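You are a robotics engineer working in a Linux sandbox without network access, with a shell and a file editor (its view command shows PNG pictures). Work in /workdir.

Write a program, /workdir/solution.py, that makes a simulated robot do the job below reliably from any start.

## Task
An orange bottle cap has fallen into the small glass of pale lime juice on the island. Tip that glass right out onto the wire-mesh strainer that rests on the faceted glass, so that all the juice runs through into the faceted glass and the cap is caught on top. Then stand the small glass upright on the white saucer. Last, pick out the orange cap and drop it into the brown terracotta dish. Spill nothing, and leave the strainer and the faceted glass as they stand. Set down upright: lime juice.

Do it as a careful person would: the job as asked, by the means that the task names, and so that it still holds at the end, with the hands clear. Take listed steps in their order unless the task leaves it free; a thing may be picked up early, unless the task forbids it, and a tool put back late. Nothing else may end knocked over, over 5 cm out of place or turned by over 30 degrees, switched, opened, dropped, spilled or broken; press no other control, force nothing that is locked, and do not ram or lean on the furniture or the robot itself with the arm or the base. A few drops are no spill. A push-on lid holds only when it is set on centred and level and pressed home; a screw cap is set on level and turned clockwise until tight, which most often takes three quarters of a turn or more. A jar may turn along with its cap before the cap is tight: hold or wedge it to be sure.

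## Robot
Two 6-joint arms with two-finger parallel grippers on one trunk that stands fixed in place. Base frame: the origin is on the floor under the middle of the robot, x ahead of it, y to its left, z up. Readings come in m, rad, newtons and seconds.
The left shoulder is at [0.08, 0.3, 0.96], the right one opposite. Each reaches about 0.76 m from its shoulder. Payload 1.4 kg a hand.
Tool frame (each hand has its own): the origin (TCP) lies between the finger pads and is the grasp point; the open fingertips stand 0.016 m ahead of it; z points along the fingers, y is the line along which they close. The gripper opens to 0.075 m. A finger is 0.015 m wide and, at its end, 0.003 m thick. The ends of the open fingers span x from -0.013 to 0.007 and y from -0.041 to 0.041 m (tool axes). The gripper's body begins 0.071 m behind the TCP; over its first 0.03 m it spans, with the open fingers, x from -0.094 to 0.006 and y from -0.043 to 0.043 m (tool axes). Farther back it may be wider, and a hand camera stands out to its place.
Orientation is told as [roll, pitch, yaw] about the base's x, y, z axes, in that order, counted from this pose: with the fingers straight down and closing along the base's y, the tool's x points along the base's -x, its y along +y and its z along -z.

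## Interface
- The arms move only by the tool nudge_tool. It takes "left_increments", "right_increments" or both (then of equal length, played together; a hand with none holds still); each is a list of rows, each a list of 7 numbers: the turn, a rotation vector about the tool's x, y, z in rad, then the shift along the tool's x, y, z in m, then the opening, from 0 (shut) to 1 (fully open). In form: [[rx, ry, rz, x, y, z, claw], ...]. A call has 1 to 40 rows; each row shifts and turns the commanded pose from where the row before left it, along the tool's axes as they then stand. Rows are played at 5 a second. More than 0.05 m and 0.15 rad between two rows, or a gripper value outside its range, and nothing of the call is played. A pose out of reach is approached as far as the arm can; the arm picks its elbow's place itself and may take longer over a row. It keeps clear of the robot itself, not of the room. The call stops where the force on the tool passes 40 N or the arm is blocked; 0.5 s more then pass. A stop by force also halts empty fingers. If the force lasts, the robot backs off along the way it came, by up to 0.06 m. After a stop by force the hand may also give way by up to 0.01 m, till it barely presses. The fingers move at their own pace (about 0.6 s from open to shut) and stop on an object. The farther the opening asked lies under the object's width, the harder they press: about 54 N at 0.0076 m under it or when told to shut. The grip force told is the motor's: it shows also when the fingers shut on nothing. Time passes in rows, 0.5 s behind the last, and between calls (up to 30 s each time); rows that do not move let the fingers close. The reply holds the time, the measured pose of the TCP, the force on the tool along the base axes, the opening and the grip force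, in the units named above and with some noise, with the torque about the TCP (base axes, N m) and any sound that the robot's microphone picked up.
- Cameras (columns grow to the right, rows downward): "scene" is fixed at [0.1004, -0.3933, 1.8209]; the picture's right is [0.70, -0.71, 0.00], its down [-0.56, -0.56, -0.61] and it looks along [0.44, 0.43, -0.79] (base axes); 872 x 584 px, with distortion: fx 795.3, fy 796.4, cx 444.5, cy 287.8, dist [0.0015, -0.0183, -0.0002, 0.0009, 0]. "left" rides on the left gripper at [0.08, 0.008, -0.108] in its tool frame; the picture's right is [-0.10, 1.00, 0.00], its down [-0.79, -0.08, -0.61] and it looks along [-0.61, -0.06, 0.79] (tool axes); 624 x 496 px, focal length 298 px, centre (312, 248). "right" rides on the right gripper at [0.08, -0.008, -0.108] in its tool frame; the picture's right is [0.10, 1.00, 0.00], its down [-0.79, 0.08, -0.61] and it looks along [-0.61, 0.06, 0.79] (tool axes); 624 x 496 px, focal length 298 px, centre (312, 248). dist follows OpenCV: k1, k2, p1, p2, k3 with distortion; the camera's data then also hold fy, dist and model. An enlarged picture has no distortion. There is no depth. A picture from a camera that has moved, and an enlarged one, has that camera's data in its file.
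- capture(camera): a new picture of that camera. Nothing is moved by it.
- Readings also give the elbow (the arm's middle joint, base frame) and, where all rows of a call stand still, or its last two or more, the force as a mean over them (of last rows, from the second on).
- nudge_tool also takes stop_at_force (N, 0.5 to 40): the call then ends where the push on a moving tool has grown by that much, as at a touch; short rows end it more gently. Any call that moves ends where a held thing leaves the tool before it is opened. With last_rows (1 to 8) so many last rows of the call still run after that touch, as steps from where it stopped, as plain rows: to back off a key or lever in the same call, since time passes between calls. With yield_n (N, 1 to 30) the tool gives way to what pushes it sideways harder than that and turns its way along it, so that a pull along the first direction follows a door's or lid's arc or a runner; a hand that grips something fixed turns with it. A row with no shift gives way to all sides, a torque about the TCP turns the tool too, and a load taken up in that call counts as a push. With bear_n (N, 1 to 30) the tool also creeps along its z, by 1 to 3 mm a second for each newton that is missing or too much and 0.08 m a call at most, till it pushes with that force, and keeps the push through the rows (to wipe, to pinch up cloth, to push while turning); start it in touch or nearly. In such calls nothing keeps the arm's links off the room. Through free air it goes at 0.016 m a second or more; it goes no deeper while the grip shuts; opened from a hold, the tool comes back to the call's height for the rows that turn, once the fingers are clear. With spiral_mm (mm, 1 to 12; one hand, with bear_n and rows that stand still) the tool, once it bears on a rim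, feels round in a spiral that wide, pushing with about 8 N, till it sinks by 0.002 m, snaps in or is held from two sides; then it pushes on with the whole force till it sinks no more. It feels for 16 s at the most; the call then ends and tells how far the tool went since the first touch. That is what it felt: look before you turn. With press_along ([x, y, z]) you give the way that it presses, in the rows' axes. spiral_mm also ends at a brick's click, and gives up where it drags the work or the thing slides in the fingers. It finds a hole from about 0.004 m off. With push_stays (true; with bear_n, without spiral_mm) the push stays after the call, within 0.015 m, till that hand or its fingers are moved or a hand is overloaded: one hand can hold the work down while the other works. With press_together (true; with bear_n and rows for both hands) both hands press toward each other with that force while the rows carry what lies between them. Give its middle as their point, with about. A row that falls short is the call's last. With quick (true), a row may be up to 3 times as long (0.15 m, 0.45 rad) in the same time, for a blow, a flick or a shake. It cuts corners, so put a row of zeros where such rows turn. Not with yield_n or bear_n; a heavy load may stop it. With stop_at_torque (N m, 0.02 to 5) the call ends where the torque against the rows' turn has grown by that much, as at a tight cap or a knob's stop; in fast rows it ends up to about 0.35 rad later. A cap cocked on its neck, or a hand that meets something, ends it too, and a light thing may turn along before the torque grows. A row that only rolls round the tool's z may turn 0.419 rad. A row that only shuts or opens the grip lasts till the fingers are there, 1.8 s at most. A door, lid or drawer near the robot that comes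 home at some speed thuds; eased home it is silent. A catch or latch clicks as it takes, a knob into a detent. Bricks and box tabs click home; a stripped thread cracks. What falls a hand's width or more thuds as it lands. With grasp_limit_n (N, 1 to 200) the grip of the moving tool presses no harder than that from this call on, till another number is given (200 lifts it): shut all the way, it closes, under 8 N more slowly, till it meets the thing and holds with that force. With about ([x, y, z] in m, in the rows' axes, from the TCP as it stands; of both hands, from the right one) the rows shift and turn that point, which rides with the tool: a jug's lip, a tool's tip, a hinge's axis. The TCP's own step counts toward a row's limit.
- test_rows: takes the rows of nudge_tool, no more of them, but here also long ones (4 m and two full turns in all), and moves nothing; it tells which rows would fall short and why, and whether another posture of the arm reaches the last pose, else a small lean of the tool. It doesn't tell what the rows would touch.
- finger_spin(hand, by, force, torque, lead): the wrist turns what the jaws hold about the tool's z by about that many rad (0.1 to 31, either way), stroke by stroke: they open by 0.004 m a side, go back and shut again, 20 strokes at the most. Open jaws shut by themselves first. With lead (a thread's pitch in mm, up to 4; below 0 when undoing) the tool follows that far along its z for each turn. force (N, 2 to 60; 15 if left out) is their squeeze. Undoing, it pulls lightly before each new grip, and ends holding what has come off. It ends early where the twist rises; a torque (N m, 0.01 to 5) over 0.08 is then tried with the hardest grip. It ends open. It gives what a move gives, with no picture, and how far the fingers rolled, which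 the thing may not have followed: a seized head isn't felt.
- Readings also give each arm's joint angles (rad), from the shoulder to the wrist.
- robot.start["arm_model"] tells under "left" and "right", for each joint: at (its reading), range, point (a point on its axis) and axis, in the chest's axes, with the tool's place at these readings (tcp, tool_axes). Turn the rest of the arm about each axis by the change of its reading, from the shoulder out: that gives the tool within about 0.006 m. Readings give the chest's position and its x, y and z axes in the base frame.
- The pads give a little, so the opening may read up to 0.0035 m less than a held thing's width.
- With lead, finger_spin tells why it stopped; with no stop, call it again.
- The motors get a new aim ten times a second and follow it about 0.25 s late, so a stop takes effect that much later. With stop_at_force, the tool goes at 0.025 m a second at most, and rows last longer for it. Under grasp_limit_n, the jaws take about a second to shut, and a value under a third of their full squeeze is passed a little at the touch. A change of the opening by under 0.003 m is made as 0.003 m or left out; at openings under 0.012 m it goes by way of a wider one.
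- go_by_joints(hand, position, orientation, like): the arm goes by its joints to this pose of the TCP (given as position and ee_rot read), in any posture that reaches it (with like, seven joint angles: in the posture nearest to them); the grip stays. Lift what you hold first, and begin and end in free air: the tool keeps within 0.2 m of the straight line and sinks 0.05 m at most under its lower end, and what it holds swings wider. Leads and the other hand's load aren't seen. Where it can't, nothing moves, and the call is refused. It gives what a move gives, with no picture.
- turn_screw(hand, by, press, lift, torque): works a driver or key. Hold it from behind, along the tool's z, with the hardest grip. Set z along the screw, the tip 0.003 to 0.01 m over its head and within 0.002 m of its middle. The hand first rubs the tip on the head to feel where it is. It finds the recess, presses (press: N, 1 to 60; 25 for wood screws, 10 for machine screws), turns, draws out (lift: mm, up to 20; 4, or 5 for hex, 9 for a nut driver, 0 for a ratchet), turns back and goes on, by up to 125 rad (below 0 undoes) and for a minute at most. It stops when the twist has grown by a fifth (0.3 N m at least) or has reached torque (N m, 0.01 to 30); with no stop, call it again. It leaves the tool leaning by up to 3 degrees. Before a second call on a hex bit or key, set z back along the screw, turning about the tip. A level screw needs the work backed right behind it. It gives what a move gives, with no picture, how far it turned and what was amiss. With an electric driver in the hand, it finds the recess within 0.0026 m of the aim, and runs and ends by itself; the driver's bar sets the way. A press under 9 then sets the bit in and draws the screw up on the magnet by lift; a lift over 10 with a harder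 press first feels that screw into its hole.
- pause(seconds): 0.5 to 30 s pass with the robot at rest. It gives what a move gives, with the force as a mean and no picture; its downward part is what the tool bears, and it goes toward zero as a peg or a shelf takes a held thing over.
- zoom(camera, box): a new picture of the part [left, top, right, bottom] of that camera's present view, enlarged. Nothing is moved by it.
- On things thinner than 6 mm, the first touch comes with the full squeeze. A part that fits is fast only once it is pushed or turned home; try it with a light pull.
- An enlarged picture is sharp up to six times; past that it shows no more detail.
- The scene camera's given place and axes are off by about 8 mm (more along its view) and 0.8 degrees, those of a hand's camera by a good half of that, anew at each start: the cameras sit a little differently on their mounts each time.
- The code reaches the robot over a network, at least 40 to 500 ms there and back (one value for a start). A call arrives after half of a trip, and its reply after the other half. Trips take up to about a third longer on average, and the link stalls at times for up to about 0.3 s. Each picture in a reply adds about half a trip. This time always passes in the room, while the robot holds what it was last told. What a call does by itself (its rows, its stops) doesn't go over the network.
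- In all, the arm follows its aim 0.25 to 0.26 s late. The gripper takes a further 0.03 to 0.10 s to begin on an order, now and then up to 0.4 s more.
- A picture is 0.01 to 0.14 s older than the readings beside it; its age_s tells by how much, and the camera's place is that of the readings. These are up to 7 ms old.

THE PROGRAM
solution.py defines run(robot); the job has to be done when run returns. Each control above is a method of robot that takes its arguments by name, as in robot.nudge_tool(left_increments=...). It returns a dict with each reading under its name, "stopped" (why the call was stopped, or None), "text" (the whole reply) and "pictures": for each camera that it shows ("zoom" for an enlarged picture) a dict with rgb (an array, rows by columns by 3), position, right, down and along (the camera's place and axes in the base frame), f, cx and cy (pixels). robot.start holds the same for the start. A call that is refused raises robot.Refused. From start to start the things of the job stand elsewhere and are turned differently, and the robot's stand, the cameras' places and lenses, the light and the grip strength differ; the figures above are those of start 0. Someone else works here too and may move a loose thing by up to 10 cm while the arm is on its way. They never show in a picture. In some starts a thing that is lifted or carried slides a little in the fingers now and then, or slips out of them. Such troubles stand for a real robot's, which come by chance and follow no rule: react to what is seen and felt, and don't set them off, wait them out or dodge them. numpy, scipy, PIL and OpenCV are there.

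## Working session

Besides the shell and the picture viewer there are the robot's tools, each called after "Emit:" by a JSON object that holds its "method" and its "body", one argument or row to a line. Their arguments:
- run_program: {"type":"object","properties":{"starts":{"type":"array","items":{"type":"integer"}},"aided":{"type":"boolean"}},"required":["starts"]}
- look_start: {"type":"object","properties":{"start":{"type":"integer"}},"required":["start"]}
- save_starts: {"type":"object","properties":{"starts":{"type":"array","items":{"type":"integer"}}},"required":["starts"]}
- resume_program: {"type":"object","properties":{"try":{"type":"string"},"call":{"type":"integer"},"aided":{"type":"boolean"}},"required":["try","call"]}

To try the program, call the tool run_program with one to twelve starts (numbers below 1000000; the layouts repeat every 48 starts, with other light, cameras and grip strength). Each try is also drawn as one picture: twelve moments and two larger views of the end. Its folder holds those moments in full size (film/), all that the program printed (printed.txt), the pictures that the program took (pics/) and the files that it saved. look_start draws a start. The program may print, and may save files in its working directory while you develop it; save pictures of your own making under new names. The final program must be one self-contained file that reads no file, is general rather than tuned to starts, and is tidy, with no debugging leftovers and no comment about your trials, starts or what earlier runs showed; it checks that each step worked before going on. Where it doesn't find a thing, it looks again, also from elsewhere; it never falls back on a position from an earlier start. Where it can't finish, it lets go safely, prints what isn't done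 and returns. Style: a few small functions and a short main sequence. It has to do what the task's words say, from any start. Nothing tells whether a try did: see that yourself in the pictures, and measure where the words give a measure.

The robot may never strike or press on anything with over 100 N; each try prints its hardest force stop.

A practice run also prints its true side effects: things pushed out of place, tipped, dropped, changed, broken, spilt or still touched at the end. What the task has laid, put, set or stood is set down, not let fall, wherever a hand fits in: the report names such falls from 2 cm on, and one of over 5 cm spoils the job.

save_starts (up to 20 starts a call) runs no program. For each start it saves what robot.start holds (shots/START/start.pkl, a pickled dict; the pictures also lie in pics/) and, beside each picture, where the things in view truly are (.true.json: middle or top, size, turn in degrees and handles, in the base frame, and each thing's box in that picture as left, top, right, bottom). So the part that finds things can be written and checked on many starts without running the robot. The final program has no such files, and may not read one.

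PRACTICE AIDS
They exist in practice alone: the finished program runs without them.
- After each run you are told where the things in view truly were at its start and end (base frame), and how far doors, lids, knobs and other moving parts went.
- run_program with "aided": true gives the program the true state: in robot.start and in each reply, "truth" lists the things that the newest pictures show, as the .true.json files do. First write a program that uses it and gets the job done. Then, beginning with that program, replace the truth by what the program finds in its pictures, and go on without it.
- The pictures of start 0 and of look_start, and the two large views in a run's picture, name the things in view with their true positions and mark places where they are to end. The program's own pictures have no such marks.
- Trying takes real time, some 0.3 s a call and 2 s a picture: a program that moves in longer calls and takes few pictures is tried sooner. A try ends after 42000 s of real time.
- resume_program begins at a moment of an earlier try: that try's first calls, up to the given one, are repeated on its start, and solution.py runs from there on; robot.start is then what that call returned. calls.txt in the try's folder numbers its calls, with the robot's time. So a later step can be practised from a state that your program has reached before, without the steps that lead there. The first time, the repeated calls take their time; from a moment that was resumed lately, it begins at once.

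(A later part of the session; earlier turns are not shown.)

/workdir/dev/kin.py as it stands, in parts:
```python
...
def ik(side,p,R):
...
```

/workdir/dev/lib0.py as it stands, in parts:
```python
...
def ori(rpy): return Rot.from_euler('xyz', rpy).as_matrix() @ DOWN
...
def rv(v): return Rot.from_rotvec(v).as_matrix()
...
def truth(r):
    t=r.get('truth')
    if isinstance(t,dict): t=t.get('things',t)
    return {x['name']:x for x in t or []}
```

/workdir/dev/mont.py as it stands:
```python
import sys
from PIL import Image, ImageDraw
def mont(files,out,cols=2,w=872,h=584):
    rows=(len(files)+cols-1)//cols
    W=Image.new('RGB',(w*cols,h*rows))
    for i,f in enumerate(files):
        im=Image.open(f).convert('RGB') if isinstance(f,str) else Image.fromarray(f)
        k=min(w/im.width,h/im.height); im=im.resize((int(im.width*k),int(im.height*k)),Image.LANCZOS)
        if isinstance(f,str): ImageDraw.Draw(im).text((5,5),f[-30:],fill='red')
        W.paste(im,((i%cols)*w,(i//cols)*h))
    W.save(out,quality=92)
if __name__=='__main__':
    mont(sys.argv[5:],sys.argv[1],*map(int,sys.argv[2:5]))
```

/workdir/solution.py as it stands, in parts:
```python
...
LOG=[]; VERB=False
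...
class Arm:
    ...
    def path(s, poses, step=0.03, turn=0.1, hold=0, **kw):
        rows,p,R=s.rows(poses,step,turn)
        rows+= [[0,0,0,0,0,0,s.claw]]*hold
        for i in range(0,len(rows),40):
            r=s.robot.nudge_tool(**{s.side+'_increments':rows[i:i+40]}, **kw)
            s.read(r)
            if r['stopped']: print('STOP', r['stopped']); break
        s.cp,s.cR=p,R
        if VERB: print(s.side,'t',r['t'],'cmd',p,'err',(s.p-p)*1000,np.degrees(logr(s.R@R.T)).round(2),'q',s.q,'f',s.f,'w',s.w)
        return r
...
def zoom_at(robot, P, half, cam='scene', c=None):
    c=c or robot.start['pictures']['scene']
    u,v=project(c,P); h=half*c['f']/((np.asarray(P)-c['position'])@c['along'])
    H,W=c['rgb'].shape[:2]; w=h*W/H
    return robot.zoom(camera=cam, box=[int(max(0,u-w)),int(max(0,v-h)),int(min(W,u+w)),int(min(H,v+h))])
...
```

Emit:
{"method": "run_program", "body": {
  "starts": [11,18,31,10],
  "aided": true
}}

```text
start 11: the program ran to its end; ended at 150 s after 70 calls; force stops 0; side effects: lime glass tipped; fine strainer was pushed out of place; lime glass is still touched; picture: runs/006_start11/film.png
truly, at the start (base frame, m): lime juice glass middle [0.463, -0.283, 0.958], turned -90.0 degrees; faceted glass middle [0.554, -0.049, 0.967], turned 162.0 degrees; salt saucer top [0.624, -0.391, 0.928], turned 66.0 degrees; bottle cap middle [0.463, -0.283, 0.939], turned -90.0 degrees; terracotta dish middle [0.606, 0.182, 0.941], turned -78.0 degrees; saucer middle [0.624, -0.391, 0.932], turned 66.0 degrees; tea strainer middle [0.563, -0.096, 1.013], turned 102.0 degrees; top left island unit drawer middle [0.625, 0.498, 0.784], slid to 0.0 (shut 0.0, open 0.475); right middle island unit door middle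 [0.432, -0.228, 0.514], turned to 0.0 degrees (shut 0.0, open 108.0); second left island unit drawer middle [0.625, 0.498, 0.64], slid to 0.0 (shut 0.0, open 0.475)
truly, at the end (base frame, m): lime juice glass middle [0.519, -0.254, 1.129], turned -52.0 degrees; faceted glass middle [0.554, -0.049, 0.967], turned 162.0 degrees; salt saucer top [0.624, -0.391, 0.928], turned 66.0 degrees; bottle cap middle [0.55, -0.053, 0.999], turned -177.0 degrees; terracotta dish middle [0.606, 0.182, 0.941], turned -78.0 degrees; tea strainer middle [0.532, -0.096, 1.013], turned 64.0 degrees; saucer middle [0.624, -0.391, 0.932], turned 66.0 degrees; top left island unit drawer middle [0.625, 0.498, 0.784], slid to 0.0 (shut 0.0, open 0.475); shaker cap middle [0.87, -0.248, 1.007], turned -90.0 degrees; shaker strainer top middle [0.87, -0.248, 0.959], turned -90.0 degrees; martini glass middle [0.876, -0.422, 1.004], turned 70.0 degrees; second left island unit drawer middle [0.625, 0.498, 0.64], slid to 0.0 (shut 0.0, open 0.475)
truly, parts that move: top left island unit drawer slides from 0 (shut) to 475 (open) mm: 0 at the start, 0 to 0 on the way, 0 at the end; right middle island unit door turns from 0 (shut) to 108 (open) degrees: 0 at the start, 0 to 0 on the way, 0 at the end; second left island unit drawer slides from 0 (shut) to 475 (open) mm: 0 at the start, 0 to 0 on the way, 0 at the end
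20 15 [ 3. -3. 11.] [0.516, -0.019, 1.06] None
45 36 [  5. -10.   7.] [0.504, -0.005, 1.049] None
55 44 [ 3. -2. -3.] [0.504, -0.011, 1.049] None
65 52 [ 2. -3. -3.] [0.504, -0.008, 1.046] None
75 60 [ 1. -1.  0.] [0.508, -0.006, 1.045] None
85 68 [ 1. -1. -2.] [0.513, -0.006, 1.047] None
95 76 [-2. -1.  2.] [0.517, -0.005, 1.045] None
105 84 [-0. -3.  1.] [0.52, -0.002, 1.048] None
115 91 [-1. -2.  2.] [0.526, -0.002, 1.053] None
125 98 [-3. -1.  1.] [0.532, -0.004, 1.059] None
135 104 [-1. -1. -0.] [0.56, -0.06, 1.009] None
145 110 [-1.  1. -3.] [0.558, -0.063, 1.009] None
155 114 [-1.  2. -1.] [0.553, -0.063, 1.01] None
no 165

start 18: the program ran to its end; ended at 148 s after 69 calls; force stops 0; side effects: lime glass tipped; fine strainer was pushed out of place; lime glass is still touched; picture: runs/006_start18/film.png
truly, at the start (base frame, m): lime juice glass middle [0.537, -0.298, 0.965], turned -84.0 degrees; faceted glass middle [0.484, -0.053, 0.974], turned 174.0 degrees; salt saucer top [0.697, -0.336, 0.936], turned -130.0 degrees; bottle cap middle [0.537, -0.298, 0.947], turned -84.0 degrees; terracotta dish middle [0.453, 0.208, 0.949], turned -81.0 degrees; tea strainer middle [0.503, -0.097, 1.021], turned 114.0 degrees; saucer middle [0.697, -0.336, 0.939], turned -130.0 degrees; right middle island unit door middle [0.501, -0.245, 0.522], turned to 0.0 degrees (shut 0.0, open 108.0); top left island unit drawer middle [0.626, 0.495, 0.792], slid to 0.0 (shut 0.0, open 0.475)
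truly, at the end (base frame, m): lime juice glass middle [0.509, -0.285, 1.125], turned -57.0 degrees; faceted glass middle [0.484, -0.053, 0.974], turned 173.0 degrees; salt saucer top [0.697, -0.336, 0.936], turned -130.0 degrees; bottle cap middle [0.481, -0.05, 1.007], turned -107.0 degrees; terracotta dish middle [0.453, 0.208, 0.949], turned -81.0 degrees; tea strainer middle [0.471, -0.103, 1.021], turned 78.0 degrees; saucer middle [0.697, -0.336, 0.939], turned -130.0 degrees; top left island unit drawer middle [0.626, 0.495, 0.792], slid to 0.0 (shut 0.0, open 0.475); shaker cap middle [0.939, -0.225, 1.015], turned -84.0 degrees; shaker strainer top middle [0.939, -0.225, 0.967], turned -84.0 degrees
truly, parts that move: right middle island unit door turns from 0 (shut) to 108 (open) degrees: 0 at the start, 0 to 0 on the way, 0 at the end; top left island unit drawer slides from 0 (shut) to 475 (open) mm: 0 at the start, 0 to 0 on the way, 0 at the end; right island unit drawer slides from 0 (shut) to 475 (open) mm: 0 at the start, 0 to 0 on the way, 0 at the end
20 20 [-7. 12.  6.] [0.454, -0.042, 1.071] None
45 39 [-5.  3. -1.] [0.441, -0.026, 1.064] None
55 47 [-3.  0.  2.] [0.437, -0.02, 1.049] None
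65 55 [-2.  0.  5.] [0.435, -0.017, 1.043] None
75 62 [1. 1. 1.] [0.436, -0.016, 1.049] None
85 69 [ 1.  2. -1.] [0.438, -0.014, 1.053] None
95 76 [-0.  1.  1.] [0.442, -0.011, 1.054] None
105 83 [-0.  0.  1.] [0.447, -0.008, 1.055] None
115 88 [ 1. -1.  2.] [0.452, -0.007, 1.06] None
125 94 [-2.  0. -0.] [0.463, -0.01, 1.066] None
135 99 [-1.  2. -0.] [0.467, -0.013, 1.07] None
145 104 [3. 2. 0.] [0.479, -0.063, 1.019] None
no 155
no 165

start 31: the program ran to its end; ended at 149 s after 70 calls; force stops 0; side effects: lime glass tipped; lime glass is still touched; picture: runs/006_start31/film.png
truly, at the start (base frame, m): lime juice glass middle [0.536, -0.225, 0.96], turned -85.0 degrees; faceted glass middle [0.498, -0.045, 0.969], turned -36.0 degrees; salt saucer top [0.699, -0.171, 0.93], turned 31.0 degrees; bottle cap middle [0.535, -0.225, 0.942], turned -85.0 degrees; terracotta dish middle [0.593, 0.257, 0.943], turned -163.0 degrees; tea strainer middle [0.503, 0.003, 1.015], turned -96.0 degrees; saucer middle [0.699, -0.171, 0.934], turned 31.0 degrees; top left island unit drawer middle [0.635, 0.566, 0.786], slid to 0.0 (shut 0.0, open 0.475); right middle island unit door middle [0.5, -0.172, 0.516], turned to 0.0 degrees (shut 0.0, open 108.0); left middle island unit door middle [0.475, 0.115, 0.516], turned to 0.0 degrees (shut 0.0, open 108.0)
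truly, at the end (base frame, m): lime juice glass middle [0.521, -0.276, 1.138], turned -56.0 degrees; faceted glass middle [0.498, -0.045, 0.969], turned -36.0 degrees; salt saucer top [0.699, -0.171, 0.93], turned 31.0 degrees; bottle cap middle [0.495, -0.037, 1.001], turned -157.0 degrees; terracotta dish middle [0.593, 0.257, 0.943], turned -163.0 degrees; tea strainer middle [0.503, 0.003, 1.015], turned -96.0 degrees; saucer middle [0.699, -0.171, 0.934], turned 31.0 degrees; top left island unit drawer middle [0.635, 0.566, 0.786], slid to 0.0 (shut 0.0, open 0.475); left middle island unit door middle [0.475, 0.115, 0.516], turned to 0.0 degrees (shut 0.0, open 108.0)
truly, parts that move: top left island unit drawer slides from 0 (shut) to 475 (open) mm: 0 at the start, 0 to 0 on the way, 0 at the end; right middle island unit door turns from 0 (shut) to 108 (open) degrees: 0 at the start, 0 to 0 on the way, 0 at the end; left middle island unit door turns from 0 (shut) to 108 (open) degrees: 0 at the start, 0 to 0 on the way, 0 at the end
20 17 [-3.  3.  9.] [0.464, -0.025, 1.065] None
45 37 [ 1. -4.  3.] [0.449, -0.013, 1.058] None
55 45 [ 1. -1. -1.] [0.448, -0.012, 1.049] None
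65 53 [ 1. -1. -1.] [0.448, -0.01, 1.047] None
75 61 [-0.  1.  3.] [0.449, -0.008, 1.046] None
85 69 [-0. -0. -2.] [0.452, -0.006, 1.053] None
95 76 [ 1. -0.  2.] [0.457, -0.003, 1.048] None
105 84 [ 1. -1.  1.] [0.462, -0.002, 1.05] None
115 90 [-0. -1.  2.] [0.467, -0.001, 1.055] None
125 97 [-0. -0.  7.] [0.472, -0.002, 1.055] None
135 102 [-1. -0.  4.] [0.506, -0.058, 1.027] None
145 107 [1. 0. 1.] [0.495, -0.037, 1.001] None
155 111 [ 1. -1.  1.] [0.495, -0.037, 1.001] None
no 165

start 10: the program ran to its end; ended at 154 s after 69 calls; force stops 0; side effects: lime glass tipped; lime glass is still touched; picture: runs/006_start10/film.png
truly, at the start (base frame, m): lime juice glass middle [0.573, -0.271, 0.95], turned -88.0 degrees; faceted glass middle [0.529, -0.035, 0.959], turned -119.0 degrees; salt saucer top [0.745, -0.223, 0.92], turned 134.0 degrees; terracotta dish middle [0.642, 0.201, 0.934], turned 178.0 degrees; tea strainer middle [0.577, -0.035, 1.006], turned -179.0 degrees; saucer middle [0.745, -0.223, 0.924], turned 134.0 degrees; top left island unit drawer middle [0.71, 0.515, 0.777], slid to 0.0 (shut 0.0, open 0.475); right middle island unit door middle [0.54, -0.216, 0.507], turned to 0.0 degrees (shut 0.0, open 108.0)
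truly, at the end (base frame, m): lime juice glass middle [0.517, -0.273, 1.139], turned -61.0 degrees; faceted glass middle [0.529, -0.035, 0.959], turned -119.0 degrees; salt saucer top [0.745, -0.223, 0.92], turned 134.0 degrees; bottle cap middle [0.53, -0.039, 0.987], turned -166.0 degrees; terracotta dish middle [0.642, 0.201, 0.934], turned 178.0 degrees; tea strainer middle [0.578, -0.035, 1.006], turned -179.0 degrees; saucer middle [0.745, -0.223, 0.924], turned 134.0 degrees; top left island unit drawer middle [0.71, 0.515, 0.777], slid to 0.0 (shut 0.0, open 0.475)
truly, parts that move: top left island unit drawer slides from 0 (shut) to 475 (open) mm: 0 at the start, 0 to 0 on the way, 0 at the end; right middle island unit door turns from 0 (shut) to 108 (open) degrees: 0 at the start, 0 to 0 on the way, 0 at the end
20 16 [2. 3. 8.] None None
45 37 [ 5. -6. -2.] None None
55 45 [ 1. -1.  2.] None None
65 53 [ 1. -2. -3.] None None
75 61 [-1. -1.  1.] None None
85 68 [ 0.  0. -5.] None None
95 76 [1. 0. 3.] None None
105 84 [ 0.  0. -2.] None None
115 91 [-2. -0. -1.] None None
125 98 [-1.  0.  5.] None None
135 104 [-1. -1. 10.] None None
145 109 [-1. -2.  1.] None None
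no 155
no 165
```

```bash
cd /workdir/dev; cat > fit1.py <<'E'
from lib0 import *
from kin import *
from scipy.optimize import least_squares
def axes(p,R,side='right'):
    q,sl,w5,w4,el,x0=ik(side,p,R)
    base=np.array([0.06,0.3 if side=='left' else -0.3,0.96]); r=np.array([np.cos(q[0]),np.sin(q[0]),0]); t=np.array([-r[1],r[0],0])
    A=np.array([[0,0,1],t,t,t,x0,R[:,2]]); P=np.array([base,base+0.02*r,el,w4,w5,w5])
    ms=[(1,1.3,(P[1]+el)/2),(2,0.9,(el+w4)/2),(3,0.45,w5-0.055*x0),(4,0.35,w5),(5,0.7,w5+0.08*R[:,2]),(5,0.1,p)]
    tau=np.array([sum(m*np.cross(c-P[j],[0,0,-9.81])@A[j] for k,m,c in ms if k>=j) for j in range(6)])
    return q,A,P,tau
if __name__=='__main__':
  for s in (11,18,31,10):
    L=pickle.load(open(f'../runs/006_start{s}/log.pkl','rb'))
    D=[]
    for t,r in L:
        if t=='pose':
            p=np.array(r['right_position']);R=ori(r['right_ee_rot']); g=truth(r)['lime juice glass']
            D.append((p,R,np.array(g['centre']),g['tilt'],*axes(p,R)))
    D=D[:1]+D[-45:]+D[1:7]
    def res(x,m):
        out=[]
        for p,R,c,tilt,q,A,P,tau in D:
            dq=x[5:11]+m[0]*x[11:17]*tau+m[1]*x[17:23]*np.tanh(tau/0.1)+m[2]*x[23:29]*q
            gp=p+R@x[:3]; ax=R@rv([x[3],x[4],0])@[-np.cos(0.58),0,-np.sin(0.58)]
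            for j in range(5,-1,-1):
                Q=rv(A[j]*dq[j]); gp=P[j]+Q@(gp-P[j]); ax=Q@ax
            gp=gp+m[3]*x[29:32]
            out.append([*((gp-c)*1000),np.degrees(np.arccos(ax[2]))-tilt])
        return np.r_[np.ravel(out),x*10]
    print('start',s)
    for m in [(0,0,0,0),(1,0,0,0),(1,1,0,0),(1,1,1,1)]:
        x=least_squares(res,np.zeros(32),args=(m,)).x; e=res(x,m)[:-32].reshape(-1,4)
        print(m,'rms',e.std(0).round(2),'cen',(x[:3]*1000).round(1),'off',np.degrees(x[5:11]).round(1),*[np.degrees(x[11+6*k:17+6*k]).round(2) for k in range(3) if m[k]],(x[29:]*1000).round(1))
E
python3 fit1.py
```

```text
start 11
(0, 0, 0, 0) rms [2.88 5.34 5.15 1.04] cen [33.5  2.2 10. ] off [ 0.6 -1.6  1.6 -2.9  1.2  1.6] [0. 0. 0.]
(1, 0, 0, 0) rms [2.87 5.32 4.72 1.05] cen [33.4  2.1 11.4] off [ 0.5 -2.8  4.7 -4.1  0.9  1.5] [ 0.    0.1  -0.42  0.56  0.82 14.32] [0. 0. 0.]
(1, 1, 0, 0) rms [2.82 5.35 4.68 1.07] cen [33.5  2.1 11. ] off [ 0.5 -1.3  2.3 -1.9  0.9  1.6] [ 0.    0.09 -0.43  0.4   2.34  0.02] [-0.   -1.27  2.29 -1.88 -0.58  2.29] [0. 0. 0.]
(1, 1, 1, 1) rms [2.91 4.29 4.41 1.09] cen [34.1  1.4 17.7] off [-0.6 -4.5  5.4 -1.7  0.8  1.6] [-0.    0.89 -0.64  0.02  3.   -0.08] [ 0.   -4.53  5.35 -1.65 -0.58  0.41] [ 1.45 -6.93 -1.86 -1.77 -0.59 -0.5 ] [-3.6  4.7  3.1]
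start 18
(0, 0, 0, 0) rms [4.95 4.07 3.19 1.2 ] cen [  8.4  -0.6 -14.5] off [-0.   2.1 -1.5  2.8  0.8 -1.4] [0. 0. 0.]
(1, 0, 0, 0) rms [4.6  4.1  2.7  1.32] cen [  8.7  -0.7 -12.8] off [-0.   2.1 -0.7 -2.   0.9 -1.2] [-0.   -0.04 -0.14  3.34  2.   -1.89] [0. 0. 0.]
(1, 1, 0, 0) rms [4.65 3.84 2.69 1.38] cen [  8.9  -0.7 -11.8] off [-0.   0.8 -0.2 -1.5  0.9 -1.1] [-0.   -0.01 -0.13  3.82 -2.61  0.27] [ 0.    0.78 -0.21 -1.48  1.68 -0.24] [0. 0. 0.]
(1, 1, 1, 1) rms [4.   2.7  2.37 1.34] cen [  9.3  -0.4 -20.2] off [ 0.1  0.7 -1.  -1.4  0.9 -1.2] [-0.    0.01 -0.6   3.58 -6.2  -0.37] [ 0.    0.71 -0.97 -1.4   1.45 -3.84] [-0.23  0.85  1.53  1.19  0.56 -1.68] [  7.6   2.4 -17.4]
start 31
(0, 0, 0, 0) rms [0.85 1.1  0.73 0.34] cen [11.1  0.4  1.9] off [ 0.5  0.3 -0.2  0.6  1.1 -0.3] [0. 0. 0.]
(1, 0, 0, 0) rms [0.66 1.12 0.65 0.36] cen [11.   0.4  2.7] off [ 0.5 -0.2  0.2  0.2  1.  -0.4] [ 0.    0.03 -0.03  0.24  0.97 -2.4 ] [0. 0. 0.]
(1, 1, 0, 0) rms [0.65 1.11 0.64 0.37] cen [11.   0.4  2.9] off [ 0.5 -0.1  0.1  0.   1.  -0.4] [ 0.    0.04 -0.03  0.34  0.22 -0.17] [-0.   -0.15  0.12  0.01  0.29 -0.4 ] [0. 0. 0.]
(1, 1, 1, 1) rms [0.46 0.94 0.55 0.37] cen [11.2  0.4  2.8] off [ 0.3  0.2 -0.5 -0.4  1.  -0.3] [ 0.    0.02 -0.03  0.65 -0.19  0.07] [ 0.    0.2  -0.5  -0.43  0.34  1.03] [0.01 0.17 0.46 0.63 0.33 0.4 ] [-2.6  1.1  0.1]
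start 10
(0, 0, 0, 0) rms [0.98 2.02 2.06 0.4 ] cen [16.4  3.4  4.2] off [-0.  -0.6  0.6 -0.7 -0.3 -0.6] [0. 0. 0.]
(1, 0, 0, 0) rms [1.14 2.06 1.01 0.39] cen [16.   3.4  4.8] off [-0.1 -1.6  2.1 -0.1 -0.5 -0.7] [-0.    0.09 -0.17 -0.59  0.13  1.28] [0. 0. 0.]
(1, 1, 0, 0) rms [1.12 2.06 1.02 0.4 ] cen [16.   3.4  4.6] off [-0.1 -0.8  1.   0.  -0.5 -0.7] [ 0.    0.09 -0.17 -0.66  0.8  -0.23] [ 0.   -0.78  1.04  0.   -0.25  0.24] [0. 0. 0.]
(1, 1, 1, 1) rms [0.39 0.98 0.55 0.36] cen [16.3  3.2  9. ] off [-0.1  0.  -0.6 -1.3 -0.7 -0.6] [ 0.    0.04  0.15  0.56 -0.13  0.03] [-0.    0.03 -0.59 -1.29  0.29  0.67] [-0.28 -0.13  0.11  0.4  -0.06  0.29] [-9.8 -3.3  2.4]
```

```bash
cd /workdir/dev; cat > p1.py <<'E'
from lib0 import *
rows=[]
for s in (11,18,31,10):
    L=pickle.load(open(f'../runs/006_start{s}/log.pkl','rb'))
    o=[]
    for t,r in L:
        if t in('pose','grasp'):
            p=np.array(r['right_position']);R=ori(r['right_ee_rot']); g=truth(r)['lime juice glass']
            o.append('%5.1f %3.0f %3.0f %3.0f w%4.1f f%2.0f'%(r['t'],*(R.T@(g['centre']-p)*1000),r['right_width']*1000,r['right_grip_force']))
    rows.append(o)
for i in list(range(18))+list(range(18,58,3)): print(' | '.join(o[i] for o in rows))
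E
python3 p1.py; cd ../runs;  python3 /workdir/dev/mont.py /workdir/dev/a.jpg 4 480 382 $(for s in 11 18 31 10; do ls 006_start$s/pics/*{right,zoom}.png | grep -v 000_; done)
```

```text
  8.8  15   2   2 w57.2 f58 |   8.6  11   0   2 w57.6 f50 |   8.7  13   2   2 w57.4 f57 |   9.8  14   2   3 w57.6 f60
 12.7  16   0   2 w57.2 f58 |  12.4  11   0   2 w57.6 f51 |  12.3  14   1   2 w57.4 f57 |  13.7  15  -0   4 w57.6 f60
 19.3  19   6  10 w57.2 f57 |  19.2   9 -11  -3 w57.6 f51 |  19.2  14  -2   5 w57.4 f57 |  20.5  16   5   4 w57.6 f60
 22.1  23   9  13 w57.2 f58 |  22.1   5 -12  -3 w57.6 f51 |  22.0  14  -0   7 w57.4 f57 |  23.5  18   6   5 w57.6 f60
 23.8  25   9  12 w57.2 f57 |  23.8   3 -12  -2 w57.6 f51 |  23.6  14  -1   7 w57.4 f57 |  25.2  19   5   5 w57.6 f60
 25.4  26   9  12 w57.2 f58 |  25.4   1 -13  -2 w57.6 f51 |  25.2  14  -1   7 w57.4 f56 |  26.9  20   5   5 w57.6 f60
 27.1  29   7  12 w57.2 f58 |  27.1  -1 -12  -2 w57.4 f49 |  26.9  13  -2   7 w57.4 f57 |  28.6  21   4   5 w57.6 f60
 28.8  30   6  12 w57.2 f58 |  28.7  -3 -12  -3 w57.4 f48 |  28.5  13  -2   8 w57.4 f57 |  30.4  20   3   5 w57.6 f60
 30.4  30   5  12 w57.2 f58 |  30.3  -5 -11  -3 w57.4 f48 |  30.1  13  -2   8 w57.1 f56 |  32.1  21   3   5 w57.6 f60
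 32.0  31   3  12 w57.2 f57 |  32.0  -7 -10  -2 w57.1 f49 |  31.7  12  -2   8 w57.1 f56 |  33.8  21   2   4 w57.5 f60
 33.7  32   2  12 w56.9 f57 |  33.6  -8  -8  -1 w57.1 f48 |  33.4  12  -3   9 w57.1 f55 |  35.6  21   1   5 w57.5 f59
 35.3  31  -0  12 w56.9 f57 |  35.2 -10  -7  -1 w57.1 f48 |  35.0  11  -3   9 w57.1 f56 |  37.4  21   0   4 w57.5 f60
 37.0  31  -2  12 w57.2 f58 |  36.9 -12  -5  -2 w57.1 f49 |  36.6  10  -3   9 w57.1 f56 |  39.1  20  -1   4 w57.5 f60
 38.6  31  -3  11 w57.2 f57 |  38.6 -13  -2  -3 w57.1 f49 |  38.2  10  -2   8 w57.1 f56 |  40.8  20  -1   4 w57.5 f60
 40.2  30  -5  10 w57.2 f58 |  48.5  15  -8   0 w56.9 f47 |  40.0   9  -2   9 w57.1 f56 |  51.0  13   7   2 w57.5 f59
 50.4  12  11   6 w57.2 f58 |  51.5  -3 -19   0 w56.4 f44 |  50.0  13   2   5 w57.1 f56 |  54.3  19   8  -1 w57.5 f59
 53.4  28  15  -1 w57.2 f57 |  53.4  11 -19   8 w56.4 f45 |  53.0  12  -2   3 w56.8 f54 |  56.2  15   5  -1 w57.5 f59
 55.2  18  15  -4 w57.2 f59 |  55.4  -9 -13  -4 w55.9 f42 |  54.8  14  -1   3 w56.8 f54 |  58.3  19   6  -1 w57.5 f59
 57.3  33  11   0 w57.2 f58 |  57.6  13 -18  -4 w55.9 f42 |  56.9  10  -1   6 w56.8 f55 |  60.6  11   5   2 w57.5 f60
 64.6  18   6   1 w55.4 f48 |  65.3  15   4 -12 w55.0 f47 |  64.2  13   5   3 w56.8 f54 |  67.9  13   2   3 w57.5 f60
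 70.7  28   4   6 w55.1 f47 |  71.0  11   1 -11 w55.0 f47 |  70.2  10   1   1 w56.6 f54 |  73.8  16   4   3 w57.5 f59
 77.1  44  -2   2 w55.1 f46 |  78.1   7   6  -8 w55.0 f47 |  76.5  10   1  -1 w56.6 f54 |  81.1  16   2   2 w57.5 f59
 84.4  22  -0   3 w55.1 f47 |  85.4  28  -0 -11 w55.0 f47 |  83.8  12   2  -0 w56.6 f54 |  88.2  13   2   2 w57.4 f59
 91.3  32  -6   7 w54.7 f55 |  91.7  12   7  -9 w54.2 f44 |  90.3   9   2   4 w56.6 f54 |  94.8  17  -0   1 w57.4 f58
 98.0  28   3   9 w54.7 f55 |  98.0  22   8 -10 w54.2 f44 |  96.9  12   4   2 w56.6 f54 | 101.3  14   2   3 w57.4 f59
105.0  42  15  13 w54.7 f55 | 105.3  20 -11 -10 w54.2 f44 | 103.4  13  -3   5 w56.6 f54 | 108.8  14   5   0 w57.4 f59
112.2  30   0   9 w54.7 f55 | 112.8   8  15  -6 w54.2 f44 | 110.5  12   3   3 w56.6 f54 | 116.5  19  -2   1 w57.4 f59
119.5  44  -1   1 w54.7 f55 | 119.5   7  11  -7 w54.2 f44 | 118.0   9   0   0 w56.6 f54 | 123.4  19  -1   1 w57.4 f59
126.8  38  10  18 w54.7 f56 | 127.5  -2 -12 -13 w54.2 f44 | 125.3  14  -0   6 w56.6 f54 | 131.5  22   3   2 w57.4 f59
132.6  39  10  11 w54.7 f55 | 132.6   1 -13  -8 w54.2 f43 | 131.1  12  -2   4 w56.6 f55 | 137.0  22   6  -0 w57.4 f59
139.1  33   7   6 w54.7 f55 | 140.1  15  -7 -10 w54.2 f44 | 137.6  12   0   0 w56.6 f54 | 144.7  14   4  -1 w57.4 f59
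146.4  26  12   8 w54.7 f55 | 146.8  21 -14 -11 w54.2 f44 | 144.9  11  -3   2 w56.6 f53 | 151.8  13   5   0 w57.4 f59
```

View /workdir/dev/a.jpg

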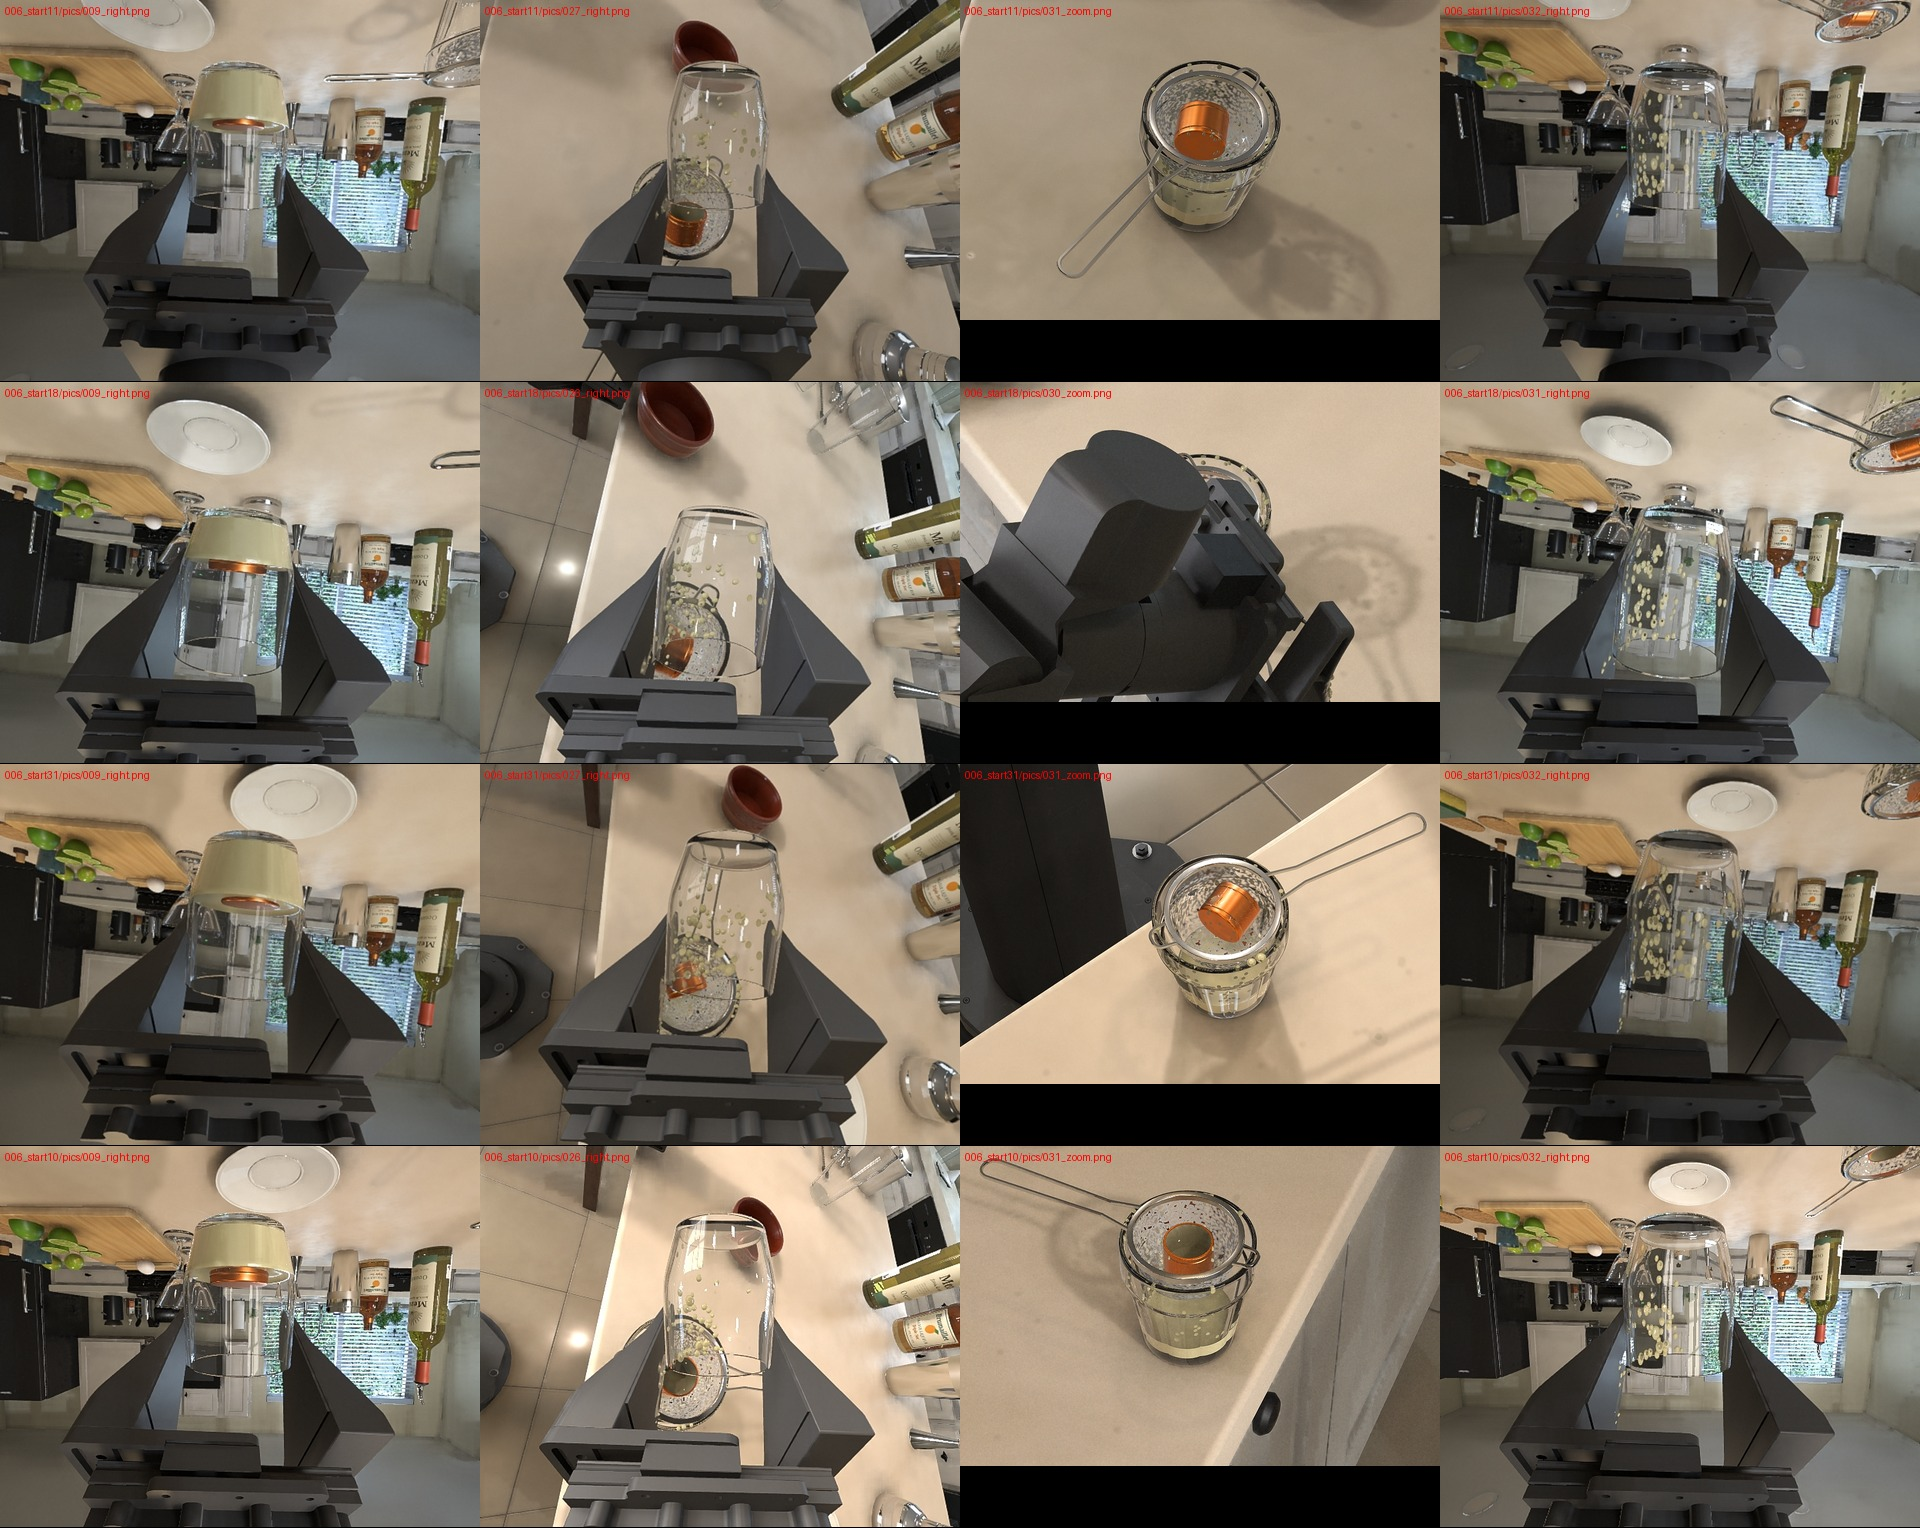

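```bash
cd /workdir/dev; cat > fit2.py <<'E'
from fit1 import *
def data(s):
    L=pickle.load(open(f'../runs/006_start{s}/log.pkl','rb'))
    D=[]; qp=None; sg=np.zeros(6); grp=0; wp=None
    for t,r in L:
        if t=='pose':
            p=np.array(r['right_position']);R=ori(r['right_ee_rot']); g=truth(r)['lime juice glass']
            ax=axes(p,R)
            if qp is not None: sg=np.clip(sg+(ax[0]-qp)/0.01,-1,1)
            qp=ax[0]; w=r['right_width']
            if wp is not None and abs(w-wp)>0.00015: grp+=1
            wp=w
            D.append((p,R,np.array(g['centre']),g['tilt'],*ax,sg.copy(),grp))
    return D
def design(D,terms):
    X=[];Y=[]; ng=D[-1][-1]+1
    for p,R,c,tilt,q,A,P,tau,sg,grp in D:
        ax=R@[-np.cos(0.58),0,-np.sin(0.58)]; h=np.cross([0,0,1],ax); h/=np.linalg.norm(h)
        J=np.r_[np.cross(A,c-P).T*1000*np.pi/180,[A@h]]
        G=np.zeros((4,5*ng)); G[:3,5*grp:5*grp+3]=R; G[3,5*grp+3:5*grp+5]=(h@R)[:2]
        t=dict(off=J,tau=J*tau,sgn=J*np.tanh(tau/0.03),dir=J*sg,gain=J*q,tr=np.eye(4)[:,:3],rot=np.r_[np.cross(np.eye(3)[:2],c-P[0]).T*17.45,[h[:2]]],sin=J*np.sin(q),cos=J*np.cos(q))
        X.append(np.concatenate([t[k] for k in terms]+[G],1)); Y.append([*((c-p)*1000),tilt-np.degrees(np.arccos(ax[2]))])
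    return np.concatenate(X),np.ravel(Y)
for s in (11,18,31,10):
    D=data(s)[1:]; print(s,D[-1][-1])
    for terms in (['off'],['off','tr'],['off','tr','dir'],['off','tr','dir','tau'],['off','tr','dir','gain'],['off','tr','dir','rot'],['off','tr','dir','sgn']):
        X,Y=design(D,terms); x=np.linalg.solve(X.T@X+0.003*np.eye(X.shape[1]),X.T@Y)
        print('  ',terms[-1],(X@x-Y).reshape(-1,4).std(0).round(2),x[:6].round(1),x[6:9].round(0),x[9:-5*(D[-1][-1]+1)].round(2))
E
python3 fit2.py
```

```text
11 6
   off [1.32 2.65 2.65 0.32] [ 1.  -1.5  1.3 -2.5  1.8 -3.3] [29.  4.  9.] []
   tr [0.64 0.86 1.33 0.28] [ 0.4  0.1  0.2 -3.3  1.4  0.5] [-15.  -1.   4.] []
   dir [0.54 0.67 1.23 0.28] [ 0.4  0.2  0.1 -3.3  1.3  0.7] [-15.  -1.   5.] [-0.1  -0.02  0.01 -0.07 -0.15  0.03]
   tau [0.52 0.61 1.1  0.3 ] [ 0.4 -0.2 -1.6 -2.9  1.2  2. ] [-15.  -1.   4.] [-0.1  -0.03 -0.03 -0.05 -0.13  0.02  0.    0.02  0.28 -0.23  0.91 -1.74]
   gain [0.51 0.61 1.15 0.3 ] [ 0.4 -0.   0.  -3.2  1.2  0.9] [-15.  -1.   5.] [-0.1  -0.03 -0.02 -0.06 -0.09  0.03  0.02  0.32  0.2  -0.12 -0.41  0.02]
   rot [0.54 0.69 1.18 0.3 ] [ 0.4  0.3  0.2 -3.3  1.3  2.3] [-15.  -2.   5.] [-0.1  -0.03  0.01 -0.09 -0.14  0.06 -0.19 -0.15]
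   sgn [0.53 0.67 1.23 0.29] [ 0.4  0.1  0.1 -1.6  1.3  0.7] [-16.  -1.   5.] [-0.1  -0.02  0.01 -0.07 -0.14  0.02  0.    0.1   0.09 -1.65  0.05 -0.01]
18 7
   off [1.07 2.55 1.64 0.45] [-0.3  2.1 -1.6  3.2 -0.5 -1.5] [-3. -3. -6.] []
   tr [0.6  1.13 1.   0.41] [ 0.   0.8 -0.9  4.  -0.2  0. ] [12.  1. -4.] []
   dir [0.63 0.81 0.93 0.43] [ 0.1  0.9 -0.8  3.8 -0.3 -0. ] [11.  1. -4.] [-0.12  0.04  0.01  0.06 -0.06  0.03]
   tau [0.58 0.8  0.93 0.43] [ 0.1  0.6  0.4  3.3 -0.2  0.4] [12.  1. -3.] [-0.12  0.03  0.02  0.05 -0.07  0.06  0.    0.02 -0.15  0.28 -0.03 -4.49]
   gain [0.56 0.76 0.92 0.45] [ 0.   0.3 -0.1  3.7 -0.3  0. ] [13.  1. -3.] [-0.14  0.03  0.    0.03 -0.02  0.03  0.3   0.32 -0.02  0.08 -0.24  0.2 ]
   rot [0.64 0.8  0.92 0.38] [ 0.1  1.  -0.7  3.9 -0.2 -0.4] [12.  1. -4.] [-0.13  0.04  0.01  0.04 -0.03  0.06 -0.07 -0.37]
   sgn [0.62 0.79 0.91 0.44] [ 0.1  0.4 -0.3  1.9 -0.3 -0.4] [11.  1. -2.] [-0.12  0.05  0.01  0.05 -0.01  0.03  0.    0.41 -0.33  1.9   0.22 -0.17]
31 3
   off [0.76 0.99 0.59 0.33] [ 0.5  0.3 -0.2  0.6  0.9 -1.3] [11.  1.  4.] []
   tr [0.57 0.9  0.57 0.32] [ 0.2  0.5 -0.4  0.6  0.9 -0.3] [-2.  2. -0.] []
   dir [0.51 0.61 0.58 0.33] [ 0.2  0.5 -0.5  0.6  0.9  1.1] [-3.  2.  0.] [-0.09  0.01  0.   -0.   -0.12  0.01]
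   tau [0.5  0.6  0.52 0.34] [ 0.2  0.6 -1.   0.3  0.9  1.1] [-3.  1.  0.] [-0.1   0.02 -0.    0.01 -0.11 -0.02  0.   -0.    0.08  0.21  0.63 -3.26]
   gain [0.34 0.55 0.47 0.33] [ 0.1  0.2 -0.7  0.5  0.9 -0.5] [-1.  2. -0.] [-0.13  0.01 -0.02 -0.01 -0.11 -0.05  0.45  0.31  0.26  0.2   0.08  0.1 ]
   rot [0.47 0.56 0.32 0.29] [ 0.2  1.  -0.3  0.7  1.   1. ] [-1.  1. -1.] [-0.11  0.01  0.01 -0.03 -0.09  0.02  0.03 -0.82]
   sgn [0.5  0.61 0.56 0.33] [ 0.2  0.3 -0.2  0.3  0.9  1. ] [-3.  1.  1.] [-0.09  0.01  0.   -0.01 -0.11 -0.    0.    0.26 -0.2   0.29  0.1  -0.07]
10 0
   off [1.06 2.07 2.09 0.4 ] [ 0.1 -0.7  0.7 -0.7 -0.1 -5.9] [16.  9.  4.] []
   tr [0.49 1.04 0.69 0.33] [-0.2  0.3 -0.3 -1.2 -0.5 -3.1] [-9. -2.  1.] []
   dir [0.47 0.59 0.61 0.33] [-0.2  0.4 -0.3 -1.2 -0.6 -2.3] [-9. -2.  2.] [-0.12  0.02  0.02  0.02 -0.16 -0.08]
   tau [0.39 0.54 0.49 0.34] [-0.2  0.1 -0.8 -1.7 -0.7 -2.5] [-9. -3.  2.] [-0.12  0.   -0.    0.04 -0.13 -0.09  0.    0.02  0.11  0.28  0.88 -3.6 ]
   gain [0.4  0.57 0.56 0.33] [-0.3  0.1 -0.2 -1.1 -0.7 -2.8] [-8. -2.  2.] [-0.12  0.01 -0.01  0.03 -0.14 -0.1   0.09  0.23  0.09 -0.15 -0.19  0.12]
   rot [0.47 0.63 0.48 0.32] [-0.2  0.5 -0.3 -1.2 -0.6  0.6] [-8. -3.  1.] [-0.12  0.    0.02  0.   -0.13 -0.04 -0.16 -0.23]
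   sgn [0.46 0.59 0.61 0.33] [-0.2  0.2 -0.1 -0.6 -0.6 -2.3] [-9. -2.  2.] [-0.12  0.02  0.02  0.02 -0.15 -0.09  0.    0.18 -0.14 -0.61  0.06 -0.06]
```

```bash
cd /workdir; cat > dev/lib1.py <<'E'
import numpy as np, pickle, cv2
from scipy.spatial.transform import Rotation
np.set_printoptions(precision=4, suppress=True, linewidth=160)
X,Y,Z=np.eye(3)
UPPER, FORE, BEND, LINK, HAND, CRANK = 0.264, 0.2522, 0.2402, 0.0738, 0.1667, 0.044
BASE={'left':np.array([0.06,0.3,0.96]),'right':np.array([0.06,-0.3,0.96])}
LOW=np.array([-1.4,-1.3,0.45,-1.42,-1.35,-2.0]); HIGH=np.array([1.4,1.9,2.95,1.42,1.35,2.0])
def turn(axis,angle=1.0):
    v=np.multiply.outer(angle,axis)
    return Rotation.from_rotvec(v.reshape(-1,3)).as_matrix().reshape(v.shape+(3,))
def aim(pitch,yaw,roll=0.): return turn(Z,np.radians(yaw))@turn(Y,np.radians(90+pitch))@turn(Z,np.radians(roll))
def forward(q):
    q=np.moveaxis(q,-1,0); plane=turn(Z,q[0])
    elbow=0.02*plane[...,0]+UPPER*(plane@turn(Y,q[1]))[...,2]
    wrist=elbow+FORE*(plane@turn(Y,q[1]+q[2]-BEND))[...,2]
    link=plane@turn(Y,q[1]+q[2]+q[3]); R=link@turn(X,q[4])@turn(Z,q[5])
    return wrist+LINK*link[...,2]+R@[CRANK,0,HAND],R,elbow,wrist,link
def inverse(p,R):
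    k=p-R@[CRANK,0,HAND]; q0=np.arctan2(k[...,1],k[...,0]); L=turn(Z,-q0)@R
    a=np.arctan2(-L[...,2,2],L[...,0,2])+np.pi/2; W=turn(Y,-a)@L
    u=np.hypot(k[...,0],k[...,1])-0.02-LINK*np.sin(a); v=k[...,2]-LINK*np.cos(a)
    e=np.arccos(np.clip((u*u+v*v-UPPER**2-FORE**2)/(2*UPPER*FORE),-1,1))
    q1=np.arctan2(u,v)-np.arctan2(FORE*np.sin(e),UPPER+FORE*np.cos(e))
    return np.stack([q0,q1,e+BEND,a-q1-e-BEND,np.arctan2(-W[...,1,2],W[...,2,2]),np.arctan2(-W[...,0,1],W[...,0,0])],-1)
def inside(q): return ((q>LOW)&(q<HIGH)).all(-1)
def read_q(r,side): return inverse(r[side+'_position']-BASE[side],Rotation.from_euler('xyz',r[side+'_ee_rot']).as_matrix()@np.diag([-1.,1,-1]))
class Arm:
    def __init__(s,robot,side):
        s.robot,s.side=robot,side; s.q=read_q(robot.start,side); s.cmd=s.q.copy(); s.claw=1.0; s.slack=np.zeros(6)
    def ik(s,p,R): return inverse(np.array(p)-BASE[s.side],R)
    def play(s,qs,step=0.035,rot=0.12,hold=0,**kw):
        path=[s.cmd]
        for q in qs:
            p,R=forward(np.linspace(path[-1],q,21))[:2]
            n=int(20*max(np.linalg.norm(np.diff(p,axis=0),axis=1).max()/step,Rotation.from_matrix(R[:-1].swapaxes(1,2)@R[1:]).magnitude().max()/rot))+1
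            path+=list(np.linspace(path[-1],q,n+1)[1:])
        path=np.array(path+[path[-1]]*hold); p,R=forward(path)[:2]
        rows=np.c_[Rotation.from_matrix(R[:-1].swapaxes(1,2)@R[1:]).as_rotvec(),np.einsum('nij,ni->nj',R[:-1],np.diff(p,axis=0)),np.full(len(p)-1,s.claw)]
        for i in range(0,len(rows),40):
            r=s.robot.nudge_tool(**{s.side+'_increments':rows[i:i+40].tolist()},**kw)
            extra=[l for l in r['text'].split('\n') if not l.startswith(('left','right','chest','t:'))]
            if r['stopped'] or extra: print('STOP',r['stopped'],extra)
        q=read_q(r,s.side); s.slack=np.clip(s.slack+(q-s.q)/0.002,-1,1); s.q=q; s.cmd=path[-1]; s.last=r; s.w=r[s.side+'_width']
        MOVES.append((s.side,s.cmd,s.q,r['t'],r[s.side+'_force']))
        return r
MOVES=[];LOG=[]
def project(c,P):
    P=np.asarray(P,float)-c['position']
    x=P@c['right']/(P@c['along']); y=P@c['down']/(P@c['along'])
    if 'dist' in c:
        k1,k2,p1,p2,k3=c['dist']; r2=x*x+y*y; k=1+k1*r2+k2*r2**2+k3*r2**3
        x,y=x*k+2*p1*x*y+p2*(r2+2*x*x), y*k+p1*(r2+2*y*y)+2*p2*x*y
    return np.stack([c['cx']+c['f']*x, c['cy']+c.get('fy',c['f'])*y],-1)
def zoom_at(robot, P, half, cam='scene', c=None):
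    c=c or robot.start['pictures']['scene']
    u,v=project(c,P); h=half*c['f']/((np.asarray(P)-c['position'])@c['along'])
    H,W=c['rgb'].shape[:2]; w=h*W/H
    return robot.zoom(camera=cam, box=[int(max(0,u-w)),int(max(0,v-h)),int(min(W,u+w)),int(min(H,v+h))])
TR={}
def truth(r):
    TR.update({x['name']:x for x in r.get('truth') or []}); return TR
def dump(): pickle.dump(dict(log=LOG,moves=MOVES),open('log.pkl','wb'))
E
cat > dev/e4.py <<'E'
def run(robot):
    T=truth(robot.start)
    A={s:Arm(robot,s) for s in BASE}
    def keep(tag,r,a=None):
        truth(r); LOG.append(dict(tag=tag,pic=list(r['pictures'].values())[0],truth=dict(TR),side=a and a.side,q=a and a.q,slack=a and a.slack,w=a and a.w))
    def snap(tag,a,p,R):
        q=a.ik(p,R)
        if not inside(q): print('no',tag,q); return
        a.play([q],hold=1); keep(tag,robot.capture(camera=a.side),a); return True
    park={s:np.array([k,-0.35,1.6,1.25,0,0]) for s,k in(('left',1.),('right',-1.))}
    for s,a in A.items(): a.play([np.r_[a.q[0],park[s][1:]],park[s]])
    keep('scene',robot.capture(camera='scene'))
    z0=T['faceted glass']['foot_top_z'][0]
    at=lambda n:np.r_[T[n].get('centre',T[n].get('top'))[:2],z0]
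    for n,h,z in [('faceted glass',0.14,0.08),('lime juice glass',0.09,0.04),('salt saucer',0.11,0.01),('terracotta dish',0.09,0.02)]:
        keep(n,zoom_at(robot,at(n)+z*Z,h))
    F=at('faceted glass')
    for s,k in(('left',-1),('right',1)):
        a=A[s]
        snap('v1',a,[0.38,-0.22*k,1.14],aim(52,15*k,0))
        snap('v2',a,[0.45,-0.18*k,1.16],aim(45,25*k,90))
        snap('v2b',a,[0.45,-0.18*k,1.17],aim(38,25*k,0))
        snap('v3',a,[0.45,-0.18*k,1.16],aim(45,5*k,-90))
        az=np.degrees(np.arctan2(F[1]+0.3*k,F[0]-0.06))
        for pitch in range(65,20,-2):
            R=aim(pitch,az)
            if inside(a.ik(F+0.135*Z,R)) and inside(a.ik(F+0.11*Z-0.08*R[:,2],R)): break
        a.play([a.ik([0.38,-0.22*k,1.17],aim(42,15*k,0))])
        snap('pick8',a,F+0.11*Z-0.08*R[:,2],R); snap('pick0',a,F+0.135*Z,R)
        a.play([a.ik([0.36,-0.26*k,1.17],aim(42,15*k,0))])
        if s=='left': a.play([park[s]])
    for d in (0.12,0.07):
        R=aim(50,0); snap('pre%d'%(d*100),a,at('lime juice glass')+0.06*Z-d*R[:,2],R)
    q=a.ik([0.55,-0.3,1.12],aim(35,0)); a.play([a.ik([0.4,-0.3,1.12],aim(45,0)),q])
    if robot.start['pictures']['scene']['f']>780:
        for d in list(range(1,9))+list(range(7,-9,-1))+list(range(-7,1)): a.play([q+d*0.004*np.array([1,1,1,2,2,2])])
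    dump()
E
cat dev/lib1.py dev/e4.py > solution.py
```

```text
(no output)
```

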